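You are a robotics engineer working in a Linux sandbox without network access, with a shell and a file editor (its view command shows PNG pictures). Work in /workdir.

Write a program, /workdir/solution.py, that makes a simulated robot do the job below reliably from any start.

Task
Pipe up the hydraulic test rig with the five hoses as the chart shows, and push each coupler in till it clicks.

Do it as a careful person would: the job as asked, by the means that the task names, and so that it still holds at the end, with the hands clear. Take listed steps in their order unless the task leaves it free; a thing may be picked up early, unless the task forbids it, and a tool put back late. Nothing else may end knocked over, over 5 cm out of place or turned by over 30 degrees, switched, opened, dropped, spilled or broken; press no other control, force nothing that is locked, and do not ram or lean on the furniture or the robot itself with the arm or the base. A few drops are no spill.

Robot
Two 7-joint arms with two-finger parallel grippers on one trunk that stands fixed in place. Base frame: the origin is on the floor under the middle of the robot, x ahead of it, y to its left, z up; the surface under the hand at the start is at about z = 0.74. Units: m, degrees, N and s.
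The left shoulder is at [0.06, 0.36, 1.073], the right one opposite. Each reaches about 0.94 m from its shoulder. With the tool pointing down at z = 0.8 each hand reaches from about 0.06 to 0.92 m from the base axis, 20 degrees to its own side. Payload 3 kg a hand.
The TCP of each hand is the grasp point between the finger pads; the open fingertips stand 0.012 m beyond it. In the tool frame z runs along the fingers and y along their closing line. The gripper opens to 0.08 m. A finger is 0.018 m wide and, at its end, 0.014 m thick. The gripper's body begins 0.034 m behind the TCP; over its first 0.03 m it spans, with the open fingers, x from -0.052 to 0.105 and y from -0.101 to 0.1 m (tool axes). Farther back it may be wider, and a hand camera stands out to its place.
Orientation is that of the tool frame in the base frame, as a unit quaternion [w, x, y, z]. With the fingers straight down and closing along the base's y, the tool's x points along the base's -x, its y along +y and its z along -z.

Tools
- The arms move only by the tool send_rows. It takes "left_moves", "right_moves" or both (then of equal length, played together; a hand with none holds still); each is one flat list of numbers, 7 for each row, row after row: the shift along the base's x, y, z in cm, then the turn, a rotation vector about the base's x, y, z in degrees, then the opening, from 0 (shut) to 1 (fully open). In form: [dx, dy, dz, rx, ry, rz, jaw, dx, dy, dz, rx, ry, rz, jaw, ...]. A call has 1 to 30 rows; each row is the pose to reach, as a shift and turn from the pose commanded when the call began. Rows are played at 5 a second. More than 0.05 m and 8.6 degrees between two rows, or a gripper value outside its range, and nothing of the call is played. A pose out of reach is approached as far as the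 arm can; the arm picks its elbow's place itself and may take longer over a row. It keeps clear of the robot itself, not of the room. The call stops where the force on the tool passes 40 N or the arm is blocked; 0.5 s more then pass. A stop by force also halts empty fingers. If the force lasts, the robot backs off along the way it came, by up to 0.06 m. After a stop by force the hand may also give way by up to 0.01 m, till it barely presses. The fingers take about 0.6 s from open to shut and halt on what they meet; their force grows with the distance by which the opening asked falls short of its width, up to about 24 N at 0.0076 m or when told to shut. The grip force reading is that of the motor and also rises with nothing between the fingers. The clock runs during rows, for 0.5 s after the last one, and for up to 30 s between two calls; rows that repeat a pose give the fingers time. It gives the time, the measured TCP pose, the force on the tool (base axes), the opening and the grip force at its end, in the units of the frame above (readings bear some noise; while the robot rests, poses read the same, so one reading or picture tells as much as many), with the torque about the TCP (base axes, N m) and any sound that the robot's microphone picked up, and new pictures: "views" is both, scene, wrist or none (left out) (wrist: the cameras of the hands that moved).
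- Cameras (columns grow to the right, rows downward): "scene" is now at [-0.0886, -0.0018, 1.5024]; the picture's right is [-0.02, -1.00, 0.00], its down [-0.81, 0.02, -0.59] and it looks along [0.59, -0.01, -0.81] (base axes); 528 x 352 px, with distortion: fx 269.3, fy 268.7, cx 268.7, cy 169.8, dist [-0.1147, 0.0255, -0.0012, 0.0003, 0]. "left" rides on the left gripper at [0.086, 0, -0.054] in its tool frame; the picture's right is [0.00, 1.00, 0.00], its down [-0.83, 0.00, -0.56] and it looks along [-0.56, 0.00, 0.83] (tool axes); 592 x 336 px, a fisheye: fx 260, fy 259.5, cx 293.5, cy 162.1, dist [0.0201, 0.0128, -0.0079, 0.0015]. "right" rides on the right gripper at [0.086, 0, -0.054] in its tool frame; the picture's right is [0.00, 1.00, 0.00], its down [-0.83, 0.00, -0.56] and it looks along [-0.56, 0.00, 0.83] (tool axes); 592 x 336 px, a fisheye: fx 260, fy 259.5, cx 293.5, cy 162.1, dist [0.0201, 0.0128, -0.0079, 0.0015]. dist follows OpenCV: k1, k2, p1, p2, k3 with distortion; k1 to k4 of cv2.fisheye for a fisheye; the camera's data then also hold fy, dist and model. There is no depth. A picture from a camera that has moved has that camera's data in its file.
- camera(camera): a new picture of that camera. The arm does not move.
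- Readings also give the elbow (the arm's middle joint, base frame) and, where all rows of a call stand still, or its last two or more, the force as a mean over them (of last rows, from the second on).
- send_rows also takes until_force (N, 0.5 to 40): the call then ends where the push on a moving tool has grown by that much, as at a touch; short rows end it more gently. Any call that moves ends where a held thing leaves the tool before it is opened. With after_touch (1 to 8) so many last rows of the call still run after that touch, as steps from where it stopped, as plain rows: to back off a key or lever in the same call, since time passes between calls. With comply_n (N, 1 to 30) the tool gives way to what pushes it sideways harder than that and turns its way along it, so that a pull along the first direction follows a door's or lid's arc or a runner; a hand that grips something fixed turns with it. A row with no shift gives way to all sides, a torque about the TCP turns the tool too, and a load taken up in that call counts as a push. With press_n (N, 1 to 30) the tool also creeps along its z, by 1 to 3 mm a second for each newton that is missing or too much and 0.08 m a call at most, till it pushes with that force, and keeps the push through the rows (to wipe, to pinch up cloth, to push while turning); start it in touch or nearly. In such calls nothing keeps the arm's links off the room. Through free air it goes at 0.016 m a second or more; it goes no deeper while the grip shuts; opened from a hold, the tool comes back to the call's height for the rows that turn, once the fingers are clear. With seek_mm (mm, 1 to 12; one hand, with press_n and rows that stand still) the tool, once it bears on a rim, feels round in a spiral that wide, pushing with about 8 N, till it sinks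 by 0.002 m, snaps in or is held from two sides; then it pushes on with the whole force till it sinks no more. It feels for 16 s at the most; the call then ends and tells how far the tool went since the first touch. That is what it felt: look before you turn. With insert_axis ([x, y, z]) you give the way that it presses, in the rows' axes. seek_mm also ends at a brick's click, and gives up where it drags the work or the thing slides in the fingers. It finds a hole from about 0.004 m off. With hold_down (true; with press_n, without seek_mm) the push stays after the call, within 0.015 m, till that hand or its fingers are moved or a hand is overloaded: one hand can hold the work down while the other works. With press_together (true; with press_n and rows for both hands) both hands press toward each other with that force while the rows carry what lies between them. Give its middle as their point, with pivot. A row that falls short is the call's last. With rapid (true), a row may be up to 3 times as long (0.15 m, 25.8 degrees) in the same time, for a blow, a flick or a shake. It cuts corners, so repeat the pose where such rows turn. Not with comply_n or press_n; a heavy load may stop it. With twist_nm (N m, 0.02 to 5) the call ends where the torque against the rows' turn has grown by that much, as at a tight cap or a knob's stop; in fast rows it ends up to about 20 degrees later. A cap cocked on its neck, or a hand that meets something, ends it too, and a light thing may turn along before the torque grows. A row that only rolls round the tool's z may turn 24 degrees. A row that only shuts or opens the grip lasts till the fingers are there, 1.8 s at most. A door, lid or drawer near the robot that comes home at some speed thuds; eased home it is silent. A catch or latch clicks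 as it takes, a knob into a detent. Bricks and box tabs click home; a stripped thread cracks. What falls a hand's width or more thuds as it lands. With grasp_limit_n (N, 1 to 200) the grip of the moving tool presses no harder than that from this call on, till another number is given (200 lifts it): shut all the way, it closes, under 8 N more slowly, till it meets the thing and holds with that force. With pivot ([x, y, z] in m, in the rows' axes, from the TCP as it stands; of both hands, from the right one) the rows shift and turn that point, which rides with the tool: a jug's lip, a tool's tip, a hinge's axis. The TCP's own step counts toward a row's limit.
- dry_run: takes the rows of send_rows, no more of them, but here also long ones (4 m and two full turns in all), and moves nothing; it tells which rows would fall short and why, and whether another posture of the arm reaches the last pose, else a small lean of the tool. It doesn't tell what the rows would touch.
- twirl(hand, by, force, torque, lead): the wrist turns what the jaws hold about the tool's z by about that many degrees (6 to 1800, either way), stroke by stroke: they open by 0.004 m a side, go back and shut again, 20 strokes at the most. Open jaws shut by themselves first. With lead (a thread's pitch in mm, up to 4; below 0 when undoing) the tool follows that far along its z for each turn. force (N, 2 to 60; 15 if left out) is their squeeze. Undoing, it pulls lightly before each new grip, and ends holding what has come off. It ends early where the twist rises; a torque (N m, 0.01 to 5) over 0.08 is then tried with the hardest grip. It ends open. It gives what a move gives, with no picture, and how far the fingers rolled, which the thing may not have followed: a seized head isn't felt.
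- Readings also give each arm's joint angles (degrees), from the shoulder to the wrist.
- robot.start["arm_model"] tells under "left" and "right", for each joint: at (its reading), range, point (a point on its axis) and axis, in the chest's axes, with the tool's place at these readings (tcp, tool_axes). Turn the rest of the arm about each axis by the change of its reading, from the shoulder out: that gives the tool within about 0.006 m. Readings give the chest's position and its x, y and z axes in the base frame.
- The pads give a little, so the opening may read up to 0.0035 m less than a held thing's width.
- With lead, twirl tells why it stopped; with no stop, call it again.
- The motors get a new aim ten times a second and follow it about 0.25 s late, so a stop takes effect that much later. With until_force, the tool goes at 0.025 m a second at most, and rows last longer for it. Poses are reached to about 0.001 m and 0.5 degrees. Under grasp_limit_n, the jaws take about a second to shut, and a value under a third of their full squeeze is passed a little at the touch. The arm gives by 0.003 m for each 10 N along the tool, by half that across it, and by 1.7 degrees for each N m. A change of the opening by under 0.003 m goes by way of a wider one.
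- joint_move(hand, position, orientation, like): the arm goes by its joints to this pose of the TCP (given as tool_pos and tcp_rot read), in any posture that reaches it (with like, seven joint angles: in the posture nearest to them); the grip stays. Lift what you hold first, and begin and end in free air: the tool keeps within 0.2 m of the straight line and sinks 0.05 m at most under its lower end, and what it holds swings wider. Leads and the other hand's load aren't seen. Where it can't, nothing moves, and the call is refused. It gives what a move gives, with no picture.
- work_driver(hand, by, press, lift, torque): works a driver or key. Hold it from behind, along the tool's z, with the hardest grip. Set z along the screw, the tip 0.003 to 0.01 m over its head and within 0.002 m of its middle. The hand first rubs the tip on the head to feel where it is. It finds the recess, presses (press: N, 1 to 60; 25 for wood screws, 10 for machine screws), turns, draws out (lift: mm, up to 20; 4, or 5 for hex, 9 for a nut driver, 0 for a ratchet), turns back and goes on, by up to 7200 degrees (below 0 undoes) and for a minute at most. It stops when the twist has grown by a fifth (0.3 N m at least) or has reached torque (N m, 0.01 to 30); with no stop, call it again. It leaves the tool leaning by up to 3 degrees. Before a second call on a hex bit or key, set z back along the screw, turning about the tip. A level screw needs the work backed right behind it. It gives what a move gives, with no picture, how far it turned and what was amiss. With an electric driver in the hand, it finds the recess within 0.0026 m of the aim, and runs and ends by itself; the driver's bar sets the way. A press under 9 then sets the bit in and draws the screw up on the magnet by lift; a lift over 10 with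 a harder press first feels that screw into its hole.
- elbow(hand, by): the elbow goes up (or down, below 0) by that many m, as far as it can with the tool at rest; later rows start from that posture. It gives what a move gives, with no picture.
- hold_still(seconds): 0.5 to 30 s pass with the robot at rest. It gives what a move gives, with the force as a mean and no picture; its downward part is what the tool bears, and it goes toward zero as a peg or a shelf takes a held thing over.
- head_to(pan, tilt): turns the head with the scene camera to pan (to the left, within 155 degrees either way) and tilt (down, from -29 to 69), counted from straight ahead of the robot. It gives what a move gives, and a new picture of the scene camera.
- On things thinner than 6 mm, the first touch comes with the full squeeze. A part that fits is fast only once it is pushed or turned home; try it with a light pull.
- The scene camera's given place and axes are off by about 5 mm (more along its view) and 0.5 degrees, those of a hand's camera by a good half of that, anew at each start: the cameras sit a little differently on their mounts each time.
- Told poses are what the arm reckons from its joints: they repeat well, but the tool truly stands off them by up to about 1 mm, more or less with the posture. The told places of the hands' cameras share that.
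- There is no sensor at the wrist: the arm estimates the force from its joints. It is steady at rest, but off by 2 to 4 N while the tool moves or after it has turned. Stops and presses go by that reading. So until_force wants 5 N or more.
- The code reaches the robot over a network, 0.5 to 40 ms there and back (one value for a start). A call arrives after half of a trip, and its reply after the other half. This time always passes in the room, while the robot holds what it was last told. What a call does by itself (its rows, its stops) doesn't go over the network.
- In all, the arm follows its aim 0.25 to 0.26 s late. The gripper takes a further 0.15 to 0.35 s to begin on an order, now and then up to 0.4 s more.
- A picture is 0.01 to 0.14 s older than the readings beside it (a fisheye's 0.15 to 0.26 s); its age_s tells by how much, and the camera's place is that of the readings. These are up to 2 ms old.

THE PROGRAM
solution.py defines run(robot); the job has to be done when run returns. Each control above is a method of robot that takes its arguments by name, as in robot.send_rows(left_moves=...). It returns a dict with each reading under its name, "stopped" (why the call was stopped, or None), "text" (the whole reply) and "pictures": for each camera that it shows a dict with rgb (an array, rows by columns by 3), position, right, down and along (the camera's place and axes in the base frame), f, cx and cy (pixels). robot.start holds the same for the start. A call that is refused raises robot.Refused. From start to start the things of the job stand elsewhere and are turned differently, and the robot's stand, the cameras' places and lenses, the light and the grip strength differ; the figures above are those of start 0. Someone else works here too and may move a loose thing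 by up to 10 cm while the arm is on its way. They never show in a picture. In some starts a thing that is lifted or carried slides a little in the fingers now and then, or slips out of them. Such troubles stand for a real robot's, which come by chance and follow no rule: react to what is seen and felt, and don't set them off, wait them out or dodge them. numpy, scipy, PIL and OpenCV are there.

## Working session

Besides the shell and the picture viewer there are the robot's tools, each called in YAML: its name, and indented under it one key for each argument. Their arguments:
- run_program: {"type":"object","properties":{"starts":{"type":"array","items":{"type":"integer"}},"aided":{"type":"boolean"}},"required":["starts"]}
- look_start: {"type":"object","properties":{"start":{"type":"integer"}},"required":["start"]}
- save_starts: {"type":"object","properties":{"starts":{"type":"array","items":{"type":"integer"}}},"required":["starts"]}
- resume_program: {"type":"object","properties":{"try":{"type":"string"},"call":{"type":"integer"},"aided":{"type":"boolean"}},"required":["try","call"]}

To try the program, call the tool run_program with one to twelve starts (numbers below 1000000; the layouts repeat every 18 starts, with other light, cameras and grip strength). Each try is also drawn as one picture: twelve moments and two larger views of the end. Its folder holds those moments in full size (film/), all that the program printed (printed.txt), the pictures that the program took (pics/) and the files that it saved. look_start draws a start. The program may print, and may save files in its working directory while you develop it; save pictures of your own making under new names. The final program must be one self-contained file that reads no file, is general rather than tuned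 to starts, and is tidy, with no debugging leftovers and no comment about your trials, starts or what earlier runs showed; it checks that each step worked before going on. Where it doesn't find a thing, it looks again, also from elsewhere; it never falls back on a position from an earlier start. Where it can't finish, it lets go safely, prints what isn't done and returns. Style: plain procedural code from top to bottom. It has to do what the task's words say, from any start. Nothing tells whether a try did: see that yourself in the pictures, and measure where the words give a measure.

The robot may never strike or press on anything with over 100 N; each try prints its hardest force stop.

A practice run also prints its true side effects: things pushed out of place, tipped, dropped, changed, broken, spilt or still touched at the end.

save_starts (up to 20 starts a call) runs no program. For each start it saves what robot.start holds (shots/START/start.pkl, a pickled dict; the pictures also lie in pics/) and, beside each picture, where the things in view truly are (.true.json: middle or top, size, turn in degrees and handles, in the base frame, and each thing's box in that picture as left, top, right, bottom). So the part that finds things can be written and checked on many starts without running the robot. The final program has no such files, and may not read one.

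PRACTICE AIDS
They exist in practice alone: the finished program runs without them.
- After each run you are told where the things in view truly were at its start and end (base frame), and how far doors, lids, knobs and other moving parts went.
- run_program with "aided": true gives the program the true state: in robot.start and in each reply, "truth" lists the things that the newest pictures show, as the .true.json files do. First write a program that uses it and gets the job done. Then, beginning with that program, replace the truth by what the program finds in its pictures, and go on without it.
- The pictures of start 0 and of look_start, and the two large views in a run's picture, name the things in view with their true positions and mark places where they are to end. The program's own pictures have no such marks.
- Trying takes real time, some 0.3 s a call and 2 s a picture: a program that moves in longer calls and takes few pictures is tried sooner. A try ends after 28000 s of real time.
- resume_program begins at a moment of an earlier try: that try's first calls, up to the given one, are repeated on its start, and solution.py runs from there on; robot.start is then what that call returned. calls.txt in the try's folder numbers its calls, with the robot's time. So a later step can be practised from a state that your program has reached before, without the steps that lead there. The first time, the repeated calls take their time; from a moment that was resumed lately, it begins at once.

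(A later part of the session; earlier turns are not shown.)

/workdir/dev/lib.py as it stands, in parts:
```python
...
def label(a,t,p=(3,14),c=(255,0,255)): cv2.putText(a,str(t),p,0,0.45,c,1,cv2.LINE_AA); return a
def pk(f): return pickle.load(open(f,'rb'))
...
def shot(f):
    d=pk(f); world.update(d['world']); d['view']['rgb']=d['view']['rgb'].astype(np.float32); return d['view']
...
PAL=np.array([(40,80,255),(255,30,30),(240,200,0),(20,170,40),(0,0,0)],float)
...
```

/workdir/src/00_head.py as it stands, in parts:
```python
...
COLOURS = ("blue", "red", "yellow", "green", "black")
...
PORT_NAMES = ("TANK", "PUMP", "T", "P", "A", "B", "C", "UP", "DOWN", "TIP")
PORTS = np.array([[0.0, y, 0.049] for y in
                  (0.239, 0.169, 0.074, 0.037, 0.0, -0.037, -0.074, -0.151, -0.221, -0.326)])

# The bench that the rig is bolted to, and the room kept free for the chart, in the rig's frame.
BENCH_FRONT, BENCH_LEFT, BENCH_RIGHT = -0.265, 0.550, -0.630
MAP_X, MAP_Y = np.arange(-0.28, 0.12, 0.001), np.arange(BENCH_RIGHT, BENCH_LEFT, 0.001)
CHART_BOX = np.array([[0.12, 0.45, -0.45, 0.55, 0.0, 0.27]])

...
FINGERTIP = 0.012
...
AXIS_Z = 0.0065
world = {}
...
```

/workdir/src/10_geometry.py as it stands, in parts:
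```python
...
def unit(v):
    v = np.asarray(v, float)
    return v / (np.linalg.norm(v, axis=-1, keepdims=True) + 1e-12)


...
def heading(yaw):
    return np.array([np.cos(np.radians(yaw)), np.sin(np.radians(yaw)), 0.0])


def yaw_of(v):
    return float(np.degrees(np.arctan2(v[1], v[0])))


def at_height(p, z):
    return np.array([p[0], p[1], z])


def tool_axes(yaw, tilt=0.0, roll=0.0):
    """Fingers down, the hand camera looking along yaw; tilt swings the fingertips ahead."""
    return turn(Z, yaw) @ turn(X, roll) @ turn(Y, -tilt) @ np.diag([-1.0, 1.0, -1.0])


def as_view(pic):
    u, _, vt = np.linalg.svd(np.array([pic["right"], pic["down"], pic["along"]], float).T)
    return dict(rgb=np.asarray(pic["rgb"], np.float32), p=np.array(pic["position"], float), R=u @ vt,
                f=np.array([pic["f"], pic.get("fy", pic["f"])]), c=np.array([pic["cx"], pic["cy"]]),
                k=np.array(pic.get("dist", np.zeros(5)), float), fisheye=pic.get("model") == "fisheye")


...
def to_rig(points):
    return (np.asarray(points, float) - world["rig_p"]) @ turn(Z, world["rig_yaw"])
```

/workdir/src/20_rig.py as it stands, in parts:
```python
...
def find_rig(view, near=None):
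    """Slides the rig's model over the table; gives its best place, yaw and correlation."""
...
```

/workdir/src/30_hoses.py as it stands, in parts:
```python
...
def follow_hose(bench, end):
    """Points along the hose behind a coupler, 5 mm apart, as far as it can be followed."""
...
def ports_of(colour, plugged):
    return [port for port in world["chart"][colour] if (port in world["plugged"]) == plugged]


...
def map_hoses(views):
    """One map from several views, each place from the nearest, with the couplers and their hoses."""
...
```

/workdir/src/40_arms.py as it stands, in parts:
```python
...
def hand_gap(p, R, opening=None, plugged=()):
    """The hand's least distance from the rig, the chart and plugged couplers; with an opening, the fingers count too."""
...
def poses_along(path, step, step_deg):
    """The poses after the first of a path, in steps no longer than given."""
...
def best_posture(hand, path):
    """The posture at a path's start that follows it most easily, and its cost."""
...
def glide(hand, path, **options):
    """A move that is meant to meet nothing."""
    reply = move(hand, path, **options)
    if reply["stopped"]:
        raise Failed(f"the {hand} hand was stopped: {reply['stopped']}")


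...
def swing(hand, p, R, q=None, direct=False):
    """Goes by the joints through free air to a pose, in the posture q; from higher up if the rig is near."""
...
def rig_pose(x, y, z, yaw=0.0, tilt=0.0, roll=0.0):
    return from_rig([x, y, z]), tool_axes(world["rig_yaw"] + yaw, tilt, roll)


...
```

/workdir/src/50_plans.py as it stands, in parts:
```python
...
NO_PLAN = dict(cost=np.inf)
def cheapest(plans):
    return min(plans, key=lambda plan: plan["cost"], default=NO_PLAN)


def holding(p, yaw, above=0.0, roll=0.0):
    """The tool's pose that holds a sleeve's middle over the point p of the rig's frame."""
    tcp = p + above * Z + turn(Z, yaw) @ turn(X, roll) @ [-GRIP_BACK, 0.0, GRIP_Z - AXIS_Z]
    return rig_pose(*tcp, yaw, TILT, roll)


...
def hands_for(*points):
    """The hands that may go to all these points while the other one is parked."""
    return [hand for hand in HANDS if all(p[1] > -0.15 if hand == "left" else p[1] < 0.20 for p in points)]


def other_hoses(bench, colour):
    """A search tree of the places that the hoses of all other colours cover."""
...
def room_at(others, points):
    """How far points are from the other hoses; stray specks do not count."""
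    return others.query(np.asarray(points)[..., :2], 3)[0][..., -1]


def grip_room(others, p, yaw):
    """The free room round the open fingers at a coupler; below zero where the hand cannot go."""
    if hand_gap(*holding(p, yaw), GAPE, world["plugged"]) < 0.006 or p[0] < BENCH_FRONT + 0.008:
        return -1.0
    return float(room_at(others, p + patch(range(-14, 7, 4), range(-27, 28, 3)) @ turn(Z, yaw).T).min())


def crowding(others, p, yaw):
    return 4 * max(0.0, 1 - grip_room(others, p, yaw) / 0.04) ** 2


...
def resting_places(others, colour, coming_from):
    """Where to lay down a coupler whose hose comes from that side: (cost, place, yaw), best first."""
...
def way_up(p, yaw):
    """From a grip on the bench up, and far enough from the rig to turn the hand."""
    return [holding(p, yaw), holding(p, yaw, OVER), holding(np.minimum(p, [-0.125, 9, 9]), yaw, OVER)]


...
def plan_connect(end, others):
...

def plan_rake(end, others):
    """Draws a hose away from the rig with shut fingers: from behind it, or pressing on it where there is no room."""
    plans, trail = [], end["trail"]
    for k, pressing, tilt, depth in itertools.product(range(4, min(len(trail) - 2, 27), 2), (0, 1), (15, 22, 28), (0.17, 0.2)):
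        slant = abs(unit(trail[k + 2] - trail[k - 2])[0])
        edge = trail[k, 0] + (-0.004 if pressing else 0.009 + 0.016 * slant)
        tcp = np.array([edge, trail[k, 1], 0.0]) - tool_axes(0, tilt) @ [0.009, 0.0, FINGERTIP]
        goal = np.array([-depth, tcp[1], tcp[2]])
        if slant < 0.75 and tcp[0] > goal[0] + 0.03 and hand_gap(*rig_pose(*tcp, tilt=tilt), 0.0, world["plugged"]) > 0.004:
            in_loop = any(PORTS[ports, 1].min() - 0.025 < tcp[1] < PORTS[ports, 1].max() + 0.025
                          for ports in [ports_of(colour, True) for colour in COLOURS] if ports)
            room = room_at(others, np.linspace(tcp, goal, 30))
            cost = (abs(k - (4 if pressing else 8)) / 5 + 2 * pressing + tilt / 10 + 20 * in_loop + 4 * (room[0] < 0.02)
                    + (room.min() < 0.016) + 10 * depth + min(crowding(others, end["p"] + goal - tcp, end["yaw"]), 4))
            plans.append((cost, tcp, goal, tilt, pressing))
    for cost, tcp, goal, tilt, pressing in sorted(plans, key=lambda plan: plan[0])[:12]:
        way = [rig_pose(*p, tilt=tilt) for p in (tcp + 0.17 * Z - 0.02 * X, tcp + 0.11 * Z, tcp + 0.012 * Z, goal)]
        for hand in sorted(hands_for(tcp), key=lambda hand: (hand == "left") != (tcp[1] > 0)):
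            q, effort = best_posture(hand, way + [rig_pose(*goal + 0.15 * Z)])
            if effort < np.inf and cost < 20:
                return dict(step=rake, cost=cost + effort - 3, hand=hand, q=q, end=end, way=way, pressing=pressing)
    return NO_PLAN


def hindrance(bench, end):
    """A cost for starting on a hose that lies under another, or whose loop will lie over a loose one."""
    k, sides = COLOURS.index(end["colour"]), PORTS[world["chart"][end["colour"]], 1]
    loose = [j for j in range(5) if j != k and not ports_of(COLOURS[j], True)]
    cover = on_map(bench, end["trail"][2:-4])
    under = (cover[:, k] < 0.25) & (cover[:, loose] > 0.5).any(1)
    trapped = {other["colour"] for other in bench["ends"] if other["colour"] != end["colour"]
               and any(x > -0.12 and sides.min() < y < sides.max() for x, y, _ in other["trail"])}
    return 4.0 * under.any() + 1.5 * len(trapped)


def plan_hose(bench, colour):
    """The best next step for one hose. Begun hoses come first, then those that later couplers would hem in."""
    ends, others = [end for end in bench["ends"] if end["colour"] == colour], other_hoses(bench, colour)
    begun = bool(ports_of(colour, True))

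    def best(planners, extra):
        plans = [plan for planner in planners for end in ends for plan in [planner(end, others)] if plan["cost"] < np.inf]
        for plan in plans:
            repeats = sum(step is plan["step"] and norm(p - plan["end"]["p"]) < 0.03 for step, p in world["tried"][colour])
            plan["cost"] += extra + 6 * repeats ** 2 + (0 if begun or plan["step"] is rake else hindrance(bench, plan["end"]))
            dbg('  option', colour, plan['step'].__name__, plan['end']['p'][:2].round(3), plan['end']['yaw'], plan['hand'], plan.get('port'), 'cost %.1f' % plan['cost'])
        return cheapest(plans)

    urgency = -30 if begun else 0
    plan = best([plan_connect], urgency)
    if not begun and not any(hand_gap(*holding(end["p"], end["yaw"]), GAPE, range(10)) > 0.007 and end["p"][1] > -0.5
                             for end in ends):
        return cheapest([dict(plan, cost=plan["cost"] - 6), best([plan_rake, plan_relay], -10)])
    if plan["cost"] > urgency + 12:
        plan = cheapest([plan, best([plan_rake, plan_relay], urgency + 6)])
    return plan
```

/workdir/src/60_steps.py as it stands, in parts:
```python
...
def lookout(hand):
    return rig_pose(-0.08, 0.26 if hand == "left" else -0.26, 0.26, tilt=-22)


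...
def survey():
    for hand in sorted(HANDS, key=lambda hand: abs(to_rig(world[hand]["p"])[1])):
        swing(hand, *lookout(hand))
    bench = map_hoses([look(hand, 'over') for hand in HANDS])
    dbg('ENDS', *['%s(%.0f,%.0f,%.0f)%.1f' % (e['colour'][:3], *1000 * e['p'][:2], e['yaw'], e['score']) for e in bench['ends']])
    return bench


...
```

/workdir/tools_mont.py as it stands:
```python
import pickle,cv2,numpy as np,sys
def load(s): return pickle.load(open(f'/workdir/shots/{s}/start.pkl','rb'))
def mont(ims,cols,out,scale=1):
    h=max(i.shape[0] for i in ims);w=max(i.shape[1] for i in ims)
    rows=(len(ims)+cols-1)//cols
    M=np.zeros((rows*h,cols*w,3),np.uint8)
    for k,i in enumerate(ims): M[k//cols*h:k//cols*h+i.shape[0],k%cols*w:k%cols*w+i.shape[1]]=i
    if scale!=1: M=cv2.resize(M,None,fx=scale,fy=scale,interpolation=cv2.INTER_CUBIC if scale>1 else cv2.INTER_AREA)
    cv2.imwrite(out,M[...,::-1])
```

View /workdir/tmp/a.png

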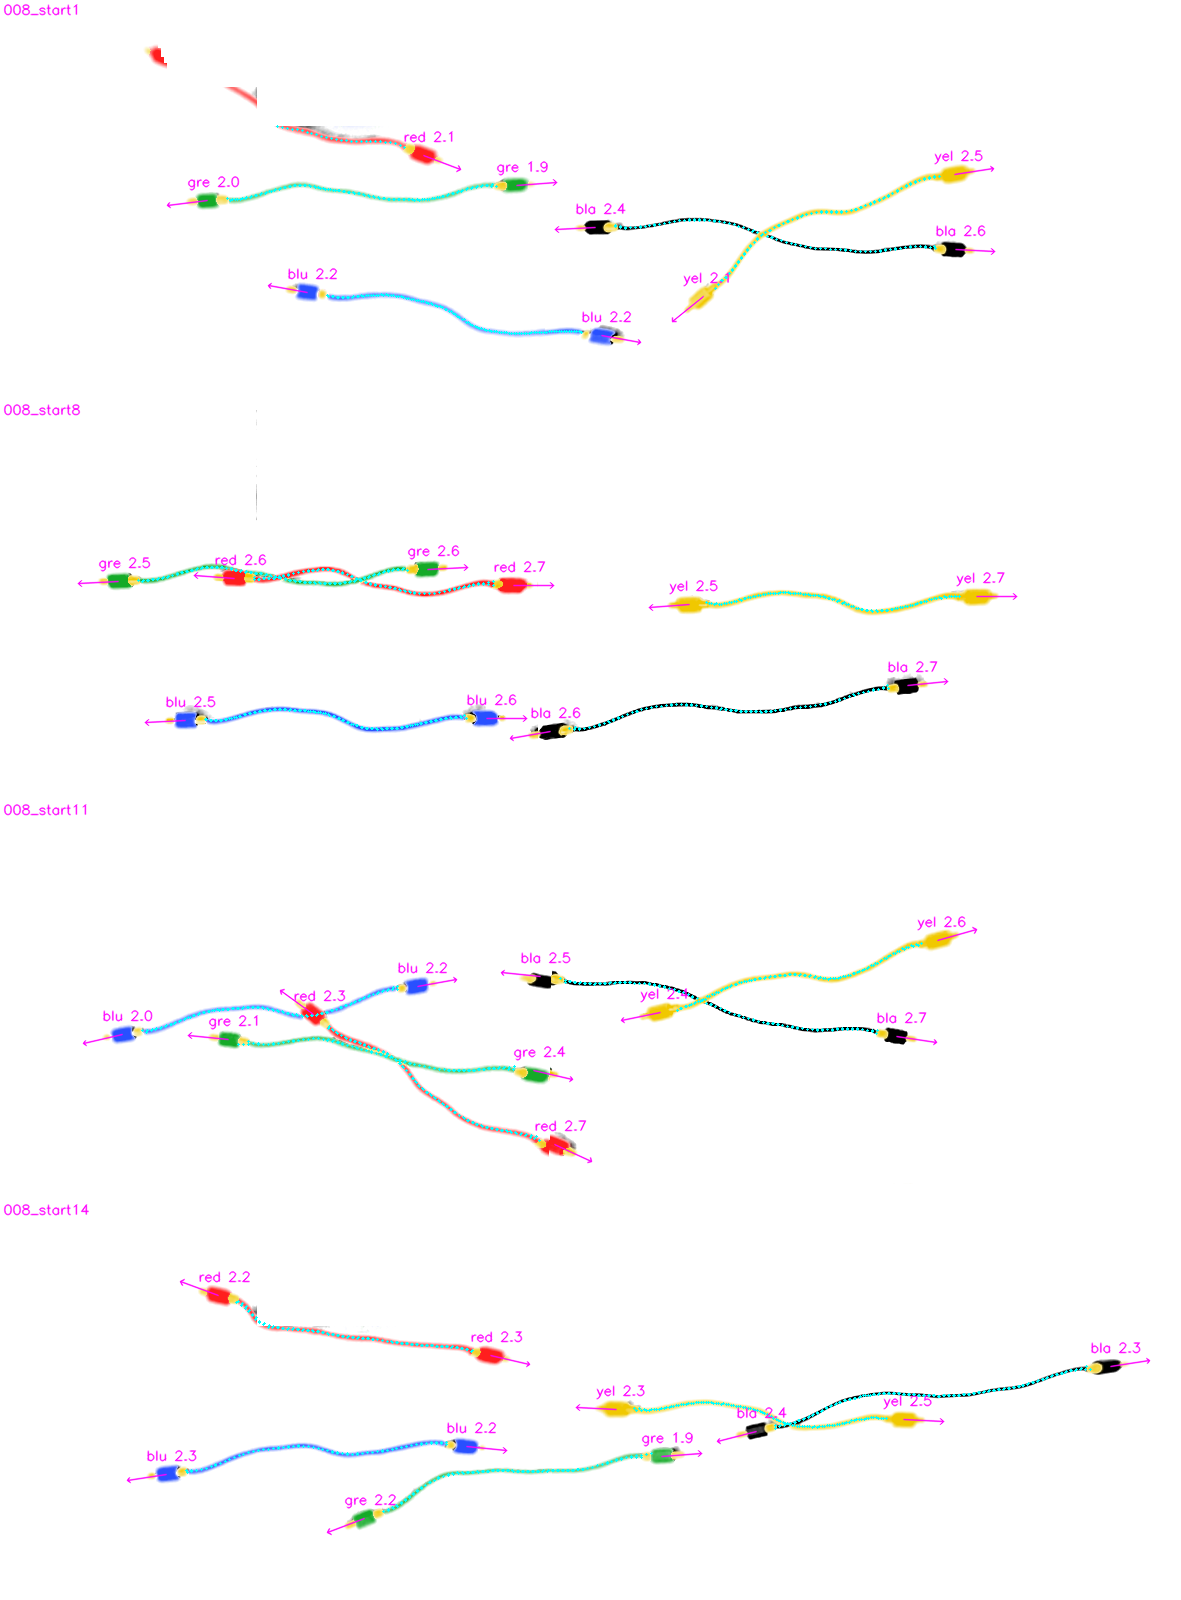

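```bash
cd /workdir && cat > dev/p2.py <<'E'
import sys; sys.path.insert(0,'/workdir'); exec(open('/workdir/dev/lib.py').read())
ims=[];L={}
for s in range(18):
    d=load(s); v=as_view(d['pictures']['scene'])
    p,yaw,sc=find_rig(v); world.update(rig_p=p,rig_yaw=yaw)
    T={}
    for c in ('scene','left','right'):
        for t in json.load(open(f'shots/{s}/pics/000_{c}.true.json'))['things']:
            T[(t['name'],tuple(t['centre']))]=t
    im=np.full((170,560,3),235,np.uint8)
    def px(q): return (int((0.52-q[1])*500),int((0.05-q[0])*500))
    cv2.rectangle(im,px([0.05,0.29]),px([0,-0.37]),(120,120,120),-1)
    cv2.line(im,px([-0.27,0.6]),px([-0.27,-0.6]),(0,0,0),1)
    for P in PORTS: cv2.circle(im,px(P),2,(255,200,0),-1)
    L[s]=dict(rig=(p,yaw))
    for k,c in enumerate(COLOURS):
        E=[to_rig(t['centre']) for (n,_),t in T.items() if n==c+' hose coupler']
        L[s][c]=E
        col=tuple(int(x) for x in PAL[k])
        for e in E: cv2.circle(im,px(e),4,col,-1)
        if len(E)==2: cv2.line(im,px(E[0]),px(E[1]),col,2)
    ims.append(label(im,'%d  (%.2f %.2f %.0f)'%(s,p[0],p[1],yaw)))
pickle.dump(L,open('tmp/layouts.pkl','wb'))
mont(ims,3,'tmp/b.png')
E
python3 dev/p2.py
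```

```text
(no output)
```

View /workdir/tmp/b.png

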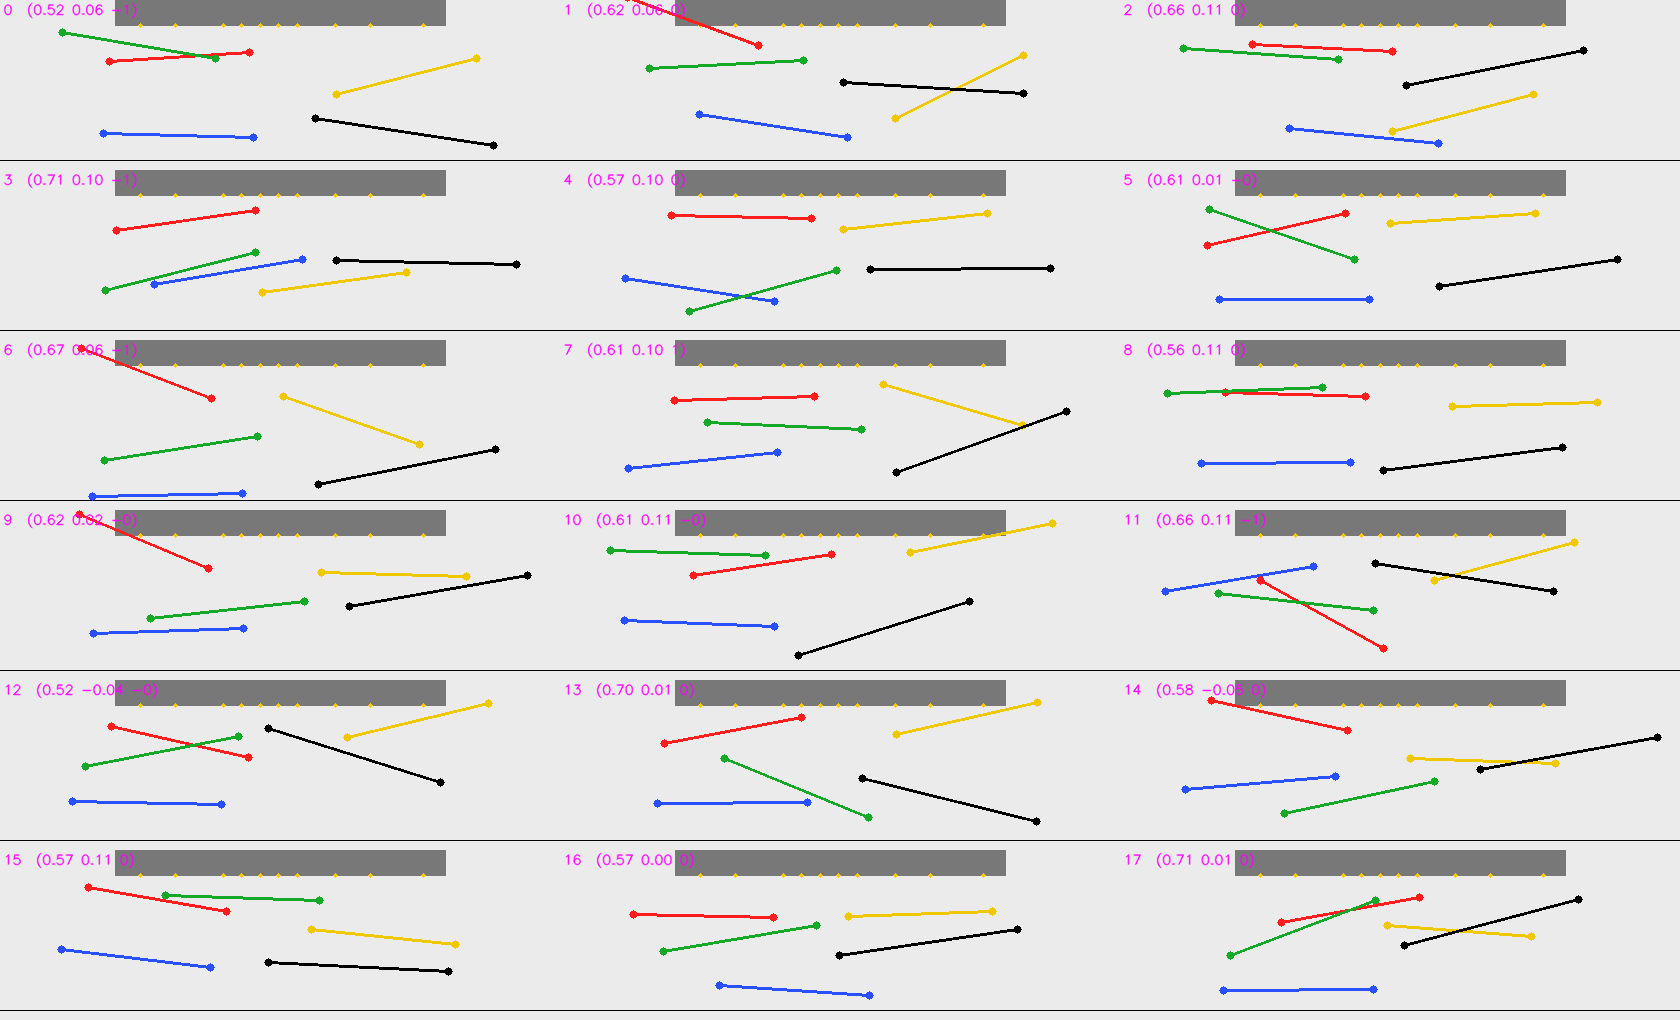

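```bash
cd /workdir && cat > dev/p3.py <<'E'
import sys; sys.path.insert(0,'/workdir'); exec(open('/workdir/dev/lib.py').read())
def setup(r):
    fs=sorted(glob.glob('runs/%s/*over.pkl'%r)); 
    w=pk(sorted(glob.glob('runs/%s/*chart.pkl'%r))[0])['world']
    vs=[shot(f) for f in fs[:2]]; world.update(w)
    world.update(chart=dict(blue=[0,2],red=[1,3],yellow=[4,7],green=[5,8],black=[6,9]),plugged=set(),tried={c:[] for c in COLOURS})
    return map_hoses(vs)
if __name__=='__main__':
  for r in ('008_start1','008_start8','008_start11'):
    b=setup(r); others=other_hoses(b,'green')
    for end in [e for e in b['ends'] if e['colour']=='green']:
        print(r,end['p'].round(3),end['yaw'],'room',grip_room(others,end['p'],end['yaw']),[(h,best_posture(h,way_up(end['p'],end['yaw']))[1]) for h in hands_for(end['p'])])
        places=resting_places(others,'green',end['trail'][-1,1])
        for hand in hands_for(end['p']):
            for cost,goal,gy in [pl for pl in places if hand in hands_for(pl[1])][:3]:
                way = way_up(end['p'], end['yaw']) + [holding(goal, gy, 0.08), holding(goal, gy, 0.015)]
                print('   ',hand,round(cost,1),goal.round(3),gy,best_posture(hand,way)[1],plan_connect(dict(end,p=goal,yaw=gy,score=1),others)['cost'])
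E
python3 dev/p3.py
```

```text
008_start1 [-0.081  0.343  0.006] 96.0 room 0.0785061246553189 [('left', 0.4389696115733996)]
    left 3.9 [-0.16  -0.1    0.006] -70.0 0.6529756715090185 2.2347770984058197
    left 4.0 [-0.185 -0.1    0.006] -70.0 0.6952307594582563 2.296042198228796
    left 4.4 [-0.16   0.34   0.006] 70.0 0.7980036457709638 inf
008_start1 [-0.066  0.034  0.006] -87.0 room -1.0 [('left', 0.19003399748193084), ('right', 1.4886699350932306)]
    left 2.4 [-0.16  -0.1    0.006] -70.0 0.26744817119973485 2.2347770984058197
    left 2.6 [-0.185 -0.1    0.006] -70.0 0.2725747745459743 2.296042198228796
    left 3.1 [-0.16   0.02   0.006] -70.0 0.23351673796698671 2.3030999512814336
    right 2.4 [-0.16  -0.1    0.006] -70.0 1.5922405584416013 2.2347770984058197
    right 2.6 [-0.185 -0.1    0.006] -70.0 1.6035539929882032 2.296042198228796
    right 2.7 [-0.21  -0.22   0.006] -70.0 1.682518751099616 2.4405589080023278
008_start8 [-0.05   0.123  0.006] -87.0 room -1.0 [('left', 0.44435010605183356), ('right', 2.190565524589485)]
    left 3.3 [-0.16   0.02   0.006] -70.0 0.6235756353615589 2.9647975279681784
    left 3.7 [-0.16  -0.02   0.006] -70.0 0.5465479515708197 2.9498237079398457
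    left 4.1 [-0.16  -0.06   0.006] -70.0 0.5649159647052361 3.0152300887566907
    right 3.3 [-0.16   0.02   0.006] -70.0 2.311386941735436 2.9647975279681784
    right 3.7 [-0.16  -0.02   0.006] -70.0 2.335454560401515 2.9498237079398457
    right 4.1 [-0.16  -0.06   0.006] -70.0 2.569327210306991 3.0152300887566907
008_start8 [-0.062  0.432  0.006] 93.0 room 0.08404074205805757 [('left', 0.2616787174696979)]
    left 4.8 [-0.16  -0.06   0.006] -70.0 2.221012062412841 3.0152300887566907
    left 5.0 [-0.16  -0.02   0.006] -70.0 2.184481991714577 2.9498237079398457
    left 5.2 [-0.16   0.02   0.006] -70.0 2.2518261224187253 2.9647975279681784
008_start11 [-0.151  0.017  0.006] -102.0 room 0.036229690111518394 [('left', 0.17346318182298334), ('right', 0.41351542034060884)]
    left 1.7 [-0.16  -0.14   0.006] -70.0 0.289078137184401 1.8286802694654225
    left 1.9 [-0.16  -0.1    0.006] -70.0 0.27681949829854247 1.8670969372212245
    left 1.9 [-0.185 -0.14   0.006] -70.0 0.2954784329620587 1.886748014884458
    right 1.7 [-0.16  -0.14   0.006] -70.0 inf 1.8286802694654225
    right 1.9 [-0.16  -0.1    0.006] -70.0 inf 1.8670969372212245
    right 1.9 [-0.185 -0.14   0.006] -70.0 inf 1.886748014884458
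008_start11 [-0.12   0.322  0.006] 84.0 room 0.003983544042105946 [('left', 0.19368721420108953)]
    left 2.9 [-0.16  -0.14   0.006] -70.0 0.4784271841486132 1.8286802694654225
    left 3.1 [-0.185 -0.14   0.006] -70.0 0.47350803304721795 1.886748014884458
    left 3.4 [-0.21  -0.14   0.006] -70.0 0.4680262738594416 1.9217095393914008
```

```bash
cd /workdir && cat > dev/p4.py <<'E'
exec(open('/workdir/dev/p3.py').read().split("if __name__")[0])
b=setup('008_start1'); others=other_hoses(b,'red')
end=[e for e in b['ends'] if e['colour']=='red'][0]; trail=end['trail']; print(end['p'],end['yaw'],(trail[:,:2]*1000).round().tolist())
for k, pressing, tilt in itertools.product(range(2, min(len(trail) - 2, 27), 4), (0, 1), (22, 28)):
        slant = abs(unit(trail[k + 2] - trail[k - 2])[0])
        edge = trail[k, 0] + (-0.004 if pressing else 0.009 + 0.016 * slant)
        tcp = np.array([edge, trail[k, 1], 0.0]) - tool_axes(0, tilt) @ [0.009, 0.0, FINGERTIP]
        print(k,pressing,tilt,tcp.round(3),round(hand_gap(*rig_pose(*tcp, tilt=tilt), 0.0),4))
E
python3 dev/p4.py; cat dev/e5.py; cat runs/007_start4/printed.txt | head -30
```

```text
[-0.03555211  0.1268636   0.0065    ] -111.0 [[-28.0, 146.0], [-26.0, 150.0], [-24.0, 155.0], [-23.0, 160.0], [-23.0, 165.0], [-22.0, 170.0], [-22.0, 175.0], [-22.0, 180.0], [-22.0, 184.0], [-22.0, 189.0], [-22.0, 194.0], [-22.0, 199.0], [-21.0, 204.0], [-21.0, 209.0], [-20.0, 214.0], [-19.0, 219.0], [-18.0, 224.0], [-17.0, 229.0], [-15.0, 234.0], [-14.0, 239.0], [-13.0, 243.0], [-11.0, 248.0], [-10.0, 253.0], [-10.0, 258.0], [-9.0, 263.0], [-8.0, 268.0], [-7.0, 273.0]]
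2 0 22 [-0.007  0.155  0.014] -0.0083
2 0 28 [-0.008  0.155  0.015] -0.006
2 1 22 [-0.025  0.155  0.014] -0.0042
2 1 28 [-0.026  0.155  0.015] 0.0004
6 0 22 [-0.008  0.175  0.014] -0.0083
6 0 28 [-0.01   0.175  0.015] -0.006
6 1 22 [-0.022  0.175  0.014] -0.0042
6 1 28 [-0.023  0.175  0.015] -0.0008
10 0 22 [-0.008  0.194  0.014] -0.0083
10 0 28 [-0.01   0.194  0.015] -0.0065
10 1 22 [-0.022  0.194  0.014] -0.0065
10 1 28 [-0.023  0.194  0.015] -0.0023
14 0 22 [-0.005  0.214  0.014] -0.0242
14 0 28 [-0.006  0.214  0.015] -0.0196
14 1 22 [-0.02   0.214  0.014] -0.012
14 1 28 [-0.022  0.214  0.015] -0.0041
18 0 22 [0.002 0.234 0.014] -0.0242
18 0 28 [0.001 0.234 0.015] -0.0208
18 1 22 [-0.015  0.234  0.014] -0.0168
18 1 28 [-0.017  0.234  0.015] -0.0089
22 0 22 [0.006 0.253 0.014] -0.0275
22 0 28 [0.004 0.253 0.015] -0.0208
22 1 22 [-0.01   0.253  0.014] -0.0217
22 1 28 [-0.012  0.253  0.015] -0.0137

def tr(r,c): print([(t['centre'],t.get('tilt')) for t in r['truth'] if t['name']==c+' hose coupler'])
def look(h,tag):
    r=S['robot'].camera(camera=h); r=dict(S['last'],**r); save(r,tag); return r
def run(robot):
    begin(robot)
    move('left',[0.50,0.121,0.86],R=ori(0,22),jaw=0)
    move('left',[0.520,0.121,0.78],hold=1); 
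    r=move('left',[0.520,0.121,0.755],step=0.002,until_force=5,tag='touch'); print(r['left_joint angles'])
    move('left',S['left']['p']+[0,0,-0.001],hold=2,tag='press')
    move('left',S['left']['p']+[-0.03,0,0],step=0.008,hold=1,tag='drag'); tr(look('left','drag'),'red')
    move('left',S['left']['p']+[-0.04,0,0],step=0.008,hold=1,tag='drag'); tr(look('left','drag'),'red')
    move('left',S['left']['p']+[0,0,0.1],hold=1)
    move('left',[0.518,0.368,0.86],R=ori(0,22),hold=1)
    move('left',[0.518,0.368,0.77],step=0.01,until_force=8,hold=1)
    r=move('left',[0.518,0.368,0.75],step=0.002,until_force=5,tag='touch'); print(r['left_joint angles'])
    move('left',S['left']['p']+[0,0,-0.001],hold=2,tag='press'); tr(look('left','rake'),'red')
    r=move('left',S['left']['p']+[-0.08,0,0],step=0.01,hold=1,tag='rake'); print(r['left_joint angles']); tr(look('left','rake'),'red')
    move('left',[0.48,0.30,1.0],R=ori(0,-22),jaw=1,hold=2); look('left','over')
    for tilt in (20,15,10):
        move('right',[0.50,-0.219,0.84],R=ori(0,tilt),jaw=0.17)
        move('right',[0.52,-0.219,0.796],R=ori(0,tilt),jaw=0.17,hold=1)
        r=move('right',[0.56,-0.219,0.796],step=0.003,until_force=5,tag='tip %d'%tilt); print(r['right_joint angles'])
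        move('right',[0.52,-0.219,0.796],step=0.01)
    for tilt in (8,0):
        move('right',[0.51,-0.114,0.796],R=ori(0,tilt),jaw=0.17,hold=1)
        r=move('right',[0.56,-0.114,0.796],step=0.003,until_force=5,tag='down %d'%tilt); print(r['right_joint angles'])
        move('right',[0.51,-0.114,0.796],step=0.01)
 t 2.7 left [0.4998, 0.1206, 0.86] F [0.9, 1.6, 0.4] T [-0.07, 0.04, 0.14] w 0.0 29.2  []
 t 4.0 left [0.5202, 0.1215, 0.7796] F [1.4, 0.4, 0.9] T [0.04, 0.16, 0.11] w 0.0 29.4  []
touch t 6.4 left [0.52, 0.1215, 0.7666] F [-0.7, 0.6, 0.5] T [-0.18, 0.07, 0.06] w 0.0 29.1 stopped in row 9 (left hand): the force on the tool changed by as much as was asked; the c []
[8.7, 31.3, 12.4, 129.4, -95.3, 13.1, 111.0]
press t 7.5 left [0.5201, 0.1215, 0.7666] F [-0.9, 1.0, 2.9] T [-0.21, 0.03, 0.07] w 0.0 29.7  []
drag t 9.0 left [0.4904, 0.121, 0.7655] F [0.9, 0.4, -0.9] T [-0.08, 0.01, -0.05] w 0.0 29.6  []
[([0.528, 0.401, 0.746], 90), ([0.521, 0.121, 0.746], 90)]
drag t 10.7 left [0.4502, 0.1213, 0.7652] F [1.1, 0.7, -0.7] T [-0.19, 0.07, -0.05] w 0.0 29.4  []
[([0.528, 0.401, 0.746], 90), ([0.521, 0.121, 0.746], 90)]
 t 12.0 left [0.4499, 0.1209, 0.8658] F [-0.8, 0.8, -1.3] T [-0.23, -0.18, -0.05] w 0.0 29.7  []
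 t 14.2 left [0.518, 0.3675, 0.8602] F [-0.6, 0.1, -0.9] T [-0.18, -0.11, -0.08] w 0.0 29.5  []
 t 18.5 left [0.5182, 0.3676, 0.7699] F [0.8, 0.7, 0.9] T [0.06, 0.23, 0.13] w 0.0 29.6  []
touch t 21.2 left [0.5184, 0.3676, 0.755] F [-0.1, -0.1, 1.9] T [-0.12, -0.06, -0.06] w 0.0 30.0 stopped in row 11 (left hand): the force on the tool changed by as much as was asked; the  []
[-50.9, 37.5, 36.7, 135.8, -123.2, 15.0, 97.4]
press t 22.3 left [0.5184, 0.3676, 0.7547] F [0.4, 0.1, 3.1] T [-0.07, -0.04, -0.01] w 0.0 29.9  []
[([0.529, 0.401, 0.749], 107), ([0.521, 0.121, 0.746], 90)]
rake t 24.8 left [0.4382, 0.3668, 0.7548] F [3.2, 1.0, 1.4] T [-0.13, 0.11, -0.3] w 0.0 29.6  []
[-71.8, 39.8, 50.6, 149.5, -133.5, 24.6, 99.2]
[([0.44, 0.399, 0.749], 106), ([0.522, 0.133, 0.746], 90)]
 t 27.3 left [0.4792, 0.2996, 0.9994] F [-4.0, -1.2, -0.4] T [0.04, -0.43, -0.4] w 0.0798 0.0  []
 t 29.6 right [0.5001, -0.2193, 0.8394] F [0.6, -0.3, 0.6] T [-0.12, 0.22, 0.01] w 0.0134 0.0  []
 t 30.7 right [0.5199, -0.2184, 0.7958] F [0.1, 0.7, -1.2] T [-0.24, 0.01, 0.06] w 0.0134 0.0  []
tip 20 t 32.9 right [0.5382, -0.2182, 0.7974] F [-4.5, -0.2, 0.6] T [0.03, -0.26, -0.22] w 0.0134 0.1 stopped in row 9 (right hand): the force on the tool changed by as much as was asked; the  []
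[35.0, 26.8, -27.0, 138.7, -67.3, -8.2, 80.9]
 t 33.8 right [0.5201, -0.2201, 0.7941] F [1.0, 0.2, 1.0] T [0.07, 0.15, -0.19] w 0.0134 0.1  []
 t 34.8 right [0.4998, -0.22, 0.8386] F [2.6, -2.3, 0.7] T [0.3, 0.33, -0.04] w 0.0134 0.1  []
 t 35.9 right [0.519, -0.2202, 0.7941] F [-0.8, -1.1, 0.5] T [0.14, 0.02, -0.01] w 0.0134 0.1  []
tip 15 t 37.7 right [0.532, -0.2199, 0.7944] F [0.0, -2.2, -0.2] T [0.34, -0.08, 0.04] w 0.0134 0.0 stopped in row 6 (right hand): the force on the tool changed by as much as was asked; the  []
[12.5, 23.1, -2.8, 141.2, -50.4, 2.2, 60.3]
 t 38.6 right [0.5202, -0.2185, 0.7962] F [1.7, -0.6, 0.8] T [0.23, 0.16, -0.06] w 0.0134 0.0  []
```

```bash
cd /workdir && cat > dev/p5.py <<'E'
import sys; sys.path.insert(0,'/workdir'); exec(open('/workdir/dev/lib.py').read())
L=pk('tmp/layouts.pkl'); ims=[]
for s in range(18):
    world.update(rig_p=L[s]['rig'][0],rig_yaw=L[s]['rig'][1])
    T=json.load(open(f'shots/{s}/pics/000_scene.true.json'))['things']
    print(s,[(t['name'],to_rig(t['centre']).round(3).tolist(),t.get('size'),t.get('yaw'),t.get('tilt')) for t in T if 'chart' in t['name']], [e.round(3)[:2].tolist() for c in COLOURS for e in L[s][c] if e[0]>-0.02])
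for s in (1,6,9,10,13,14): ims.append(load(s)['pictures']['scene']['rgb'][0:240,60:480])
mont(ims,3,'tmp/a.png',1.3)
E
python3 dev/p5.py
```

```text
0 [('hose chart', [0.242, -0.035, 0.133], [0.42, 0.193, 0.265], -96.0, 0)] [[-0.015, 0.394]]
1 [] [[0.058, 0.386]]
2 [] []
3 [] []
4 [('hose chart', [0.246, -0.039, 0.133], [0.42, 0.193, 0.265], -92.0, 0)] []
5 [('hose chart', [0.274, -0.112, 0.133], [0.42, 0.193, 0.265], -80.0, 0)] []
6 [] [[0.033, 0.358]]
7 [('hose chart', [0.247, -0.091, 0.133], [0.42, 0.193, 0.265], -92.0, 0)] []
8 [('hose chart', [0.263, -0.144, 0.133], [0.42, 0.193, 0.265], -86.0, 0)] []
9 [] [[0.041, 0.361]]
10 [('hose chart', [0.273, -0.089, 0.133], [0.42, 0.193, 0.265], -98.0, 0)] [[0.022, -0.465]]
11 [] [[-0.015, -0.39]]
12 [('hose chart', [0.232, -0.006, 0.133], [0.42, 0.193, 0.265], -90.0, 0)] [[0.003, -0.457]]
13 [] [[0.004, -0.435]]
14 [] [[0.01, 0.337]]
15 [('hose chart', [0.28, -0.024, 0.133], [0.42, 0.193, 0.265], -84.0, 0)] []
16 [] []
17 [] []
```

View /workdir/tmp/a.png

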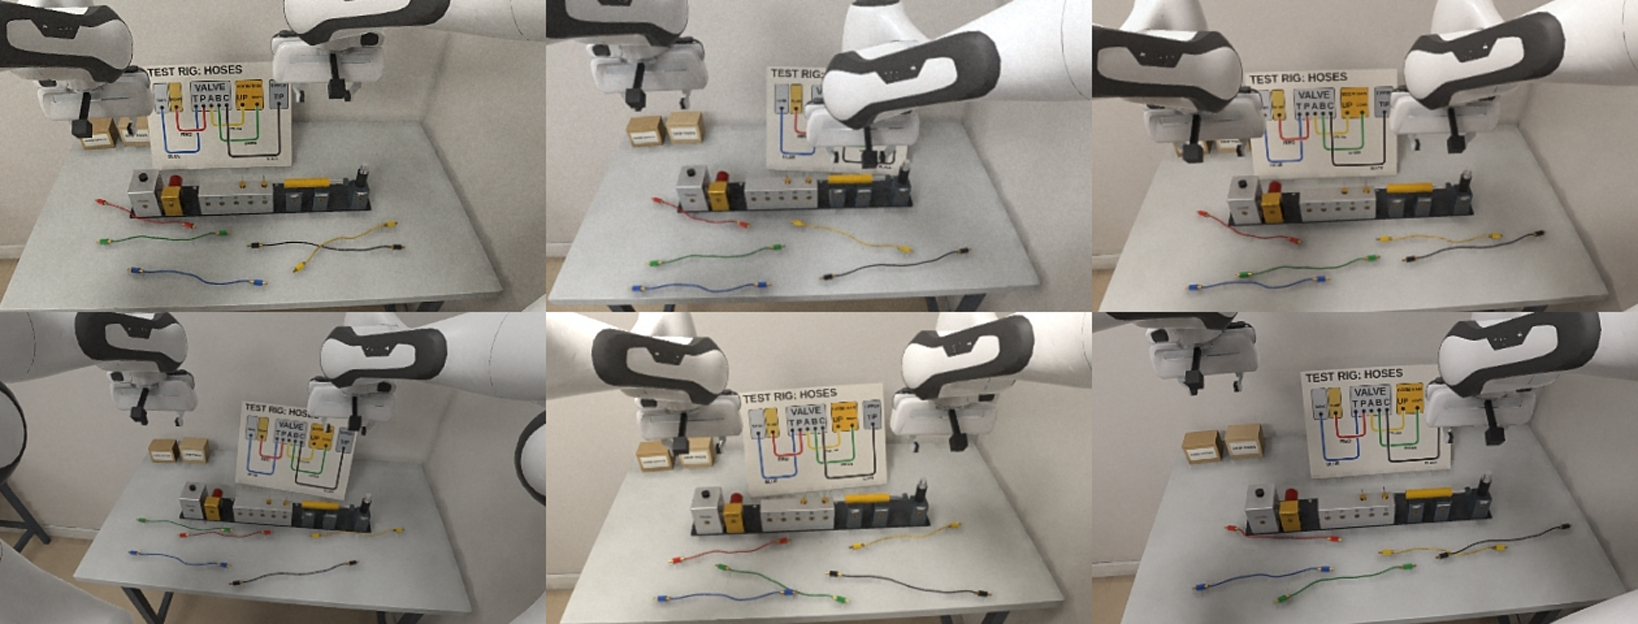

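```bash
cd /workdir && python3 - <<'E'
import re
def sub(f,a,b):
    s=open(f).read(); assert s.count(a)==1,(f,a,s.count(a)); open(f,'w').write(s.replace(a,b))
sub('src/00_head.py','''CHART_BOX = np.array([[0.12, 0.45, -0.45, 0.55, 0.0, 0.27]])''','''BACK_BOXES = np.array([(0.12, 0.50, -0.42, 0.29, 0.0, 0.27), (0.24, 0.50, BENCH_RIGHT, BENCH_LEFT, 0.0, 0.15)])''')
sub('src/00_head.py','the room kept free for the chart,','the room behind it where the chart and cartons stand,')
sub('src/40_arms.py','CHART_BOX','BACK_BOXES')
s=open('src/50_plans.py').read()
a=s.index('def plan_rake'); b=s.index('def hindrance')
s=s[:a]+'''def plan_rake(end, others):
    """Draws an end that cannot be gripped away from the rig with shut fingers: from behind it, or pressing on its hose."""
    plans = []
    line = np.r_[end["p"] + np.arange(0.01, -0.016, -0.005)[:, None] * heading(end["yaw"]), end["trail"]]
    if end["score"] > 0 and grip_room(others, end["p"], end["yaw"]) > 0.003 and not world["tried"][end["colour"]]:
        return NO_PLAN
    for k, pressing, tilt, depth in itertools.product(range(2, min(len(line) - 2, 33), 2), (0, 1), (15, 22, 28), (0.17, 0.2)):
        behind, along = 0.005 * (k - 2), unit(line[k + 2] - line[k - 2])
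        edge = line[k, 0] + (-0.004 if pressing else (0.013 if behind < 0.03 else 0.009) + 0.016 * abs(along[0]))
        tcp = np.array([edge, line[k, 1], 0.0]) - tool_axes(0, tilt) @ [0.009, 0.0, FINGERTIP]
        goal = np.array([-depth, tcp[1] + np.sign(along[1]) * max(0.0, 0.05 - behind), tcp[2]])
        if abs(along[0]) > 0.75 or tcp[0] < goal[0] + 0.03 or (pressing and behind < 0.04):
            continue
        if hand_gap(*rig_pose(*tcp, tilt=tilt), 0.0, world["plugged"]) > 0.003:
            in_loop = any(PORTS[ports, 1].min() - 0.025 < tcp[1] < PORTS[ports, 1].max() + 0.025
                          for ports in [ports_of(colour, True) for colour in COLOURS] if ports)
            room = room_at(others, np.linspace(tcp, goal, 30))
            cost = (40 * abs(behind - (0.04 if pressing else 0.06)) + 2 * pressing + tilt / 10 + 20 * in_loop + 4 * (room[0] < 0.02)
                    + (room.min() < 0.016) + 10 * depth + min(crowding(others, end["p"] + goal - tcp, end["yaw"]), 4))
            plans.append((cost, tcp, goal, tilt, pressing))
    for cost, tcp, goal, tilt, pressing in sorted(plans, key=lambda plan: plan[0])[:12]:
        way = [rig_pose(*p, tilt=tilt) for p in (tcp + 0.17 * Z - 0.02 * X, tcp + 0.11 * Z, tcp + 0.012 * Z, goal)]
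        for hand in sorted(hands_for(tcp), key=lambda hand: (hand == "left") != (tcp[1] > 0)):
            q, effort = best_posture(hand, way + [rig_pose(*goal + 0.15 * Z)])
            if effort < np.inf and cost < 20 and min(hand_gap(*pose, 0.0) for pose in poses_along(way[:3], 0.015, 8)) > 0.003:
                return dict(step=rake, cost=cost + effort, hand=hand, q=q, end=end, way=way, pressing=pressing)
    return NO_PLAN


'''+s[b:]
s=s.replace('''        return cheapest([dict(plan, cost=plan["cost"] - 6), best([plan_rake, plan_relay], -10)])
''','''        if plan["cost"] < 12:
            return dict(plan, cost=plan["cost"] - 8)
        return cheapest([plan, best([plan_rake, plan_relay], -20)])
''')
open('src/50_plans.py','w').write(s)
sub('src/60_steps.py','''        swing(hand, *lookout(hand))
    bench = map''','''        swing(hand, *lookout(hand))
        if world[hand]["opening"] > 0:
            glide(hand, [], opening=0.0, hold=2)
    bench = map''')
E
cat > dev/syn.py <<'E'
exec(open('/workdir/dev/p3.py').read().split("if __name__")[0])
L=pk('tmp/layouts.pkl')
def synth(s):
    d=load(s)
    world.update(arm_model=d['arm_model'],chest=np.array(d['chest position']),rig_p=L[s]['rig'][0],rig_yaw=L[s]['rig'][1],chart=dict(blue=[0,2],red=[1,3],yellow=[4,7],green=[5,8],black=[6,9]),plugged=set(),tried={c:[] for c in COLOURS})
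    cover=np.zeros((5,len(MAP_X),len(MAP_Y)),np.float32); corner=np.array([MAP_X[0],MAP_Y[0]]); ends=[]
    for k,c in enumerate(COLOURS):
        a,b=[at_height(e,AXIS_Z) for e in L[s][c]]
        px=lambda p: tuple(((p[:2]-corner)*1000).astype(int)[::-1].tolist())
        cv2.line(cover[k],px(a),px(b),1,5)
        for p,q in ((a,b),(b,a)):
            cv2.circle(cover[k],px(p),9,1,-1); ends.append(dict(colour=c,p=p,yaw=round(yaw_of(p-q)),score=2))
    b=dict(cover=cover.transpose(1,2,0),corner=corner)
    b['ends']=[dict(e,trail=follow_hose(b,e)) for e in ends]
    return b
if __name__=='__main__':
  for s in map(int,sys.argv[1:]):
    b=synth(s); t=time.time(); out=[]
    for c in COLOURS:
        p=plan_hose(b,c)
        out.append('%s:NONE'%c[:3] if p['cost']==np.inf else '%s:%s %s(%d,%d)%s %.1f'%(c[:3],p['step'].__name__[:4],p['hand'][0],*(p['end']['p'][:2]*1000),PORT_NAMES[p['port']] if 'port' in p else 'H' if p.get('grip') or p.get('pressing') else '',p['cost']))
    print(s,' | '.join(out),'%.0fs'%(time.time()-t))
E
(python3 dev/syn.py 0 1 2 3 4 5 6 7 8 > tmp/s1.txt &  python3 dev/syn.py 9 10 11 12 13 14 15 16 17 > tmp/s2.txt; wait); cat tmp/s1.txt tmp/s2.txt
```

```text
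0 blu:conn l(-225,12)TANK 7.6 | red:rake l(-55,20)H -12.7 | yel:conn r(-139,-152)UP 1.8 | gre:rela l(-15,394) 12.7 | bla:NONE 16s
1 blu:conn l(-224,-54)TANK 4.3 | red:rake l(57,385) -12.4 | yel:conn r(-186,-151)UP 4.3 | gre:rela l(-87,341) 11.9 | bla:conn r(-114,-47)TIP 3.6 5s
2 blu:conn l(-237,-116)TANK 4.2 | red:rake l(-52,-24) -12.1 | yel:conn r(-138,-306)UP 5.3 | gre:rake l(-68,83)H 17.5 | bla:conn r(-121,-53)TIP -4.6 7s
3 blu:conn l(-128,-84)TANK 3.3 | red:rake l(-70,287) -12.6 | yel:conn r(-194,-5)UP 2.3 | gre:rake l(-114,8) 12.4 | bla:conn r(-130,-152)C -5.2 7s
4 blu:conn l(-167,388)T 6.1 | red:rake r(-46,16) -12.4 | yel:rake r(-69,-46) -15.2 | gre:conn r(-150,-33)DOWN 3.0 | bla:conn r(-148,-101)TIP 4.6 6s
5 blu:conn l(-208,21)TANK 5.0 | red:conn l(-100,344)PUMP 4.6 | yel:rake r(-56,-21) -15.5 | gre:rela l(-129,50) -16.2 | bla:conn r(-129,-474)TIP 3.1 7s
6 blu:conn l(-256,35)TANK 4.0 | red:rake r(-66,96) -12.0 | yel:conn r(-159,-319)UP 3.2 | gre:conn r(-143,4)DOWN 3.1 | bla:conn r(-168,-470)TIP 3.0 4s
7 blu:conn l(-175,84)TANK 5.0 | red:rake l(-62,10) -14.8 | yel:rake r(-120,-405) 10.8 | gre:conn r(-129,-83)DOWN -4.1 | bla:conn r(-92,-492)TIP 3.7 8s
8 blu:conn l(-195,58)TANK 6.6 | red:rake l(-62,29) -12.0 | yel:conn r(-75,-434)UP 4.2 | gre:rela l(-56,424) 14.4 | bla:conn r(-211,-6)TIP 3.4 6s
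9 blu:conn l(-187,33)T 3.8 | red:rake r(-67,102) -11.9 | yel:rake r(-75,-122) 10.8 | gre:conn r(-133,-88)DOWN 3.3 | bla:conn r(-81,-534)C 3.7 8s
10 blu:conn l(-170,391)TANK 4.6 | red:rake l(-38,-23)H -14.0 | yel:rake r(22,-465) -13.7 | gre:rela l(-30,419) 12.6 | bla:conn r(-132,-298)TIP 3.1 7s
11 blu:conn l(-113,428)T 3.7 | red:conn l(-226,-6)PUMP 4.1 | yel:rake r(-90,-109) -15.6 | gre:rela l(-151,13) 10.9 | bla:conn r(-112,-347)TIP -4.8 6s
12 blu:conn l(-199,76)TANK 5.2 | red:rake l(-104,22)H -13.6 | yel:conn r(3,-456)UP -2.8 | gre:rake l(-63,43) 12.2 | bla:rake r(-47,-16) 10.4 9s
13 blu:conn l(-197,324)T 5.1 | red:conn l(-77,311)PUMP 7.0 | yel:rake r(-58,-152) -11.8 | gre:conn r(-106,191)DOWN 3.5 | bla:conn r(-146,-84)C 3.3 4s
14 blu:conn l(-142,89)T 5.2 | red:rake l(-50,64) -12.7 | yel:rela l(-106,-61)H -14.5 | gre:conn r(-216,191)DOWN 3.0 | bla:conn r(-65,-555)TIP -2.1 7s
15 blu:conn l(-149,396)TANK 5.6 | red:conn l(-24,343)PUMP -2.6 | yel:conn r(-108,-103)UP 2.9 | gre:rake r(-41,189) -12.1 | bla:conn r(-175,-16)TIP 4.8 5s
16 blu:conn l(-241,-98)TANK 4.5 | red:conn l(-78,373)PUMP 6.7 | yel:rake r(-72,-345) -12.4 | gre:rake l(-101,6) 10.0 | bla:conn r(-160,-39)TIP 3.8 6s
17 blu:conn l(-229,12)TANK 4.2 | red:rake r(-45,-78) -14.4 | yel:conn r(-122,-303)UP -3.5 | gre:rake l(-51,8) 12.4 | bla:conn r(-140,-48)TIP -3.6 6s
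```

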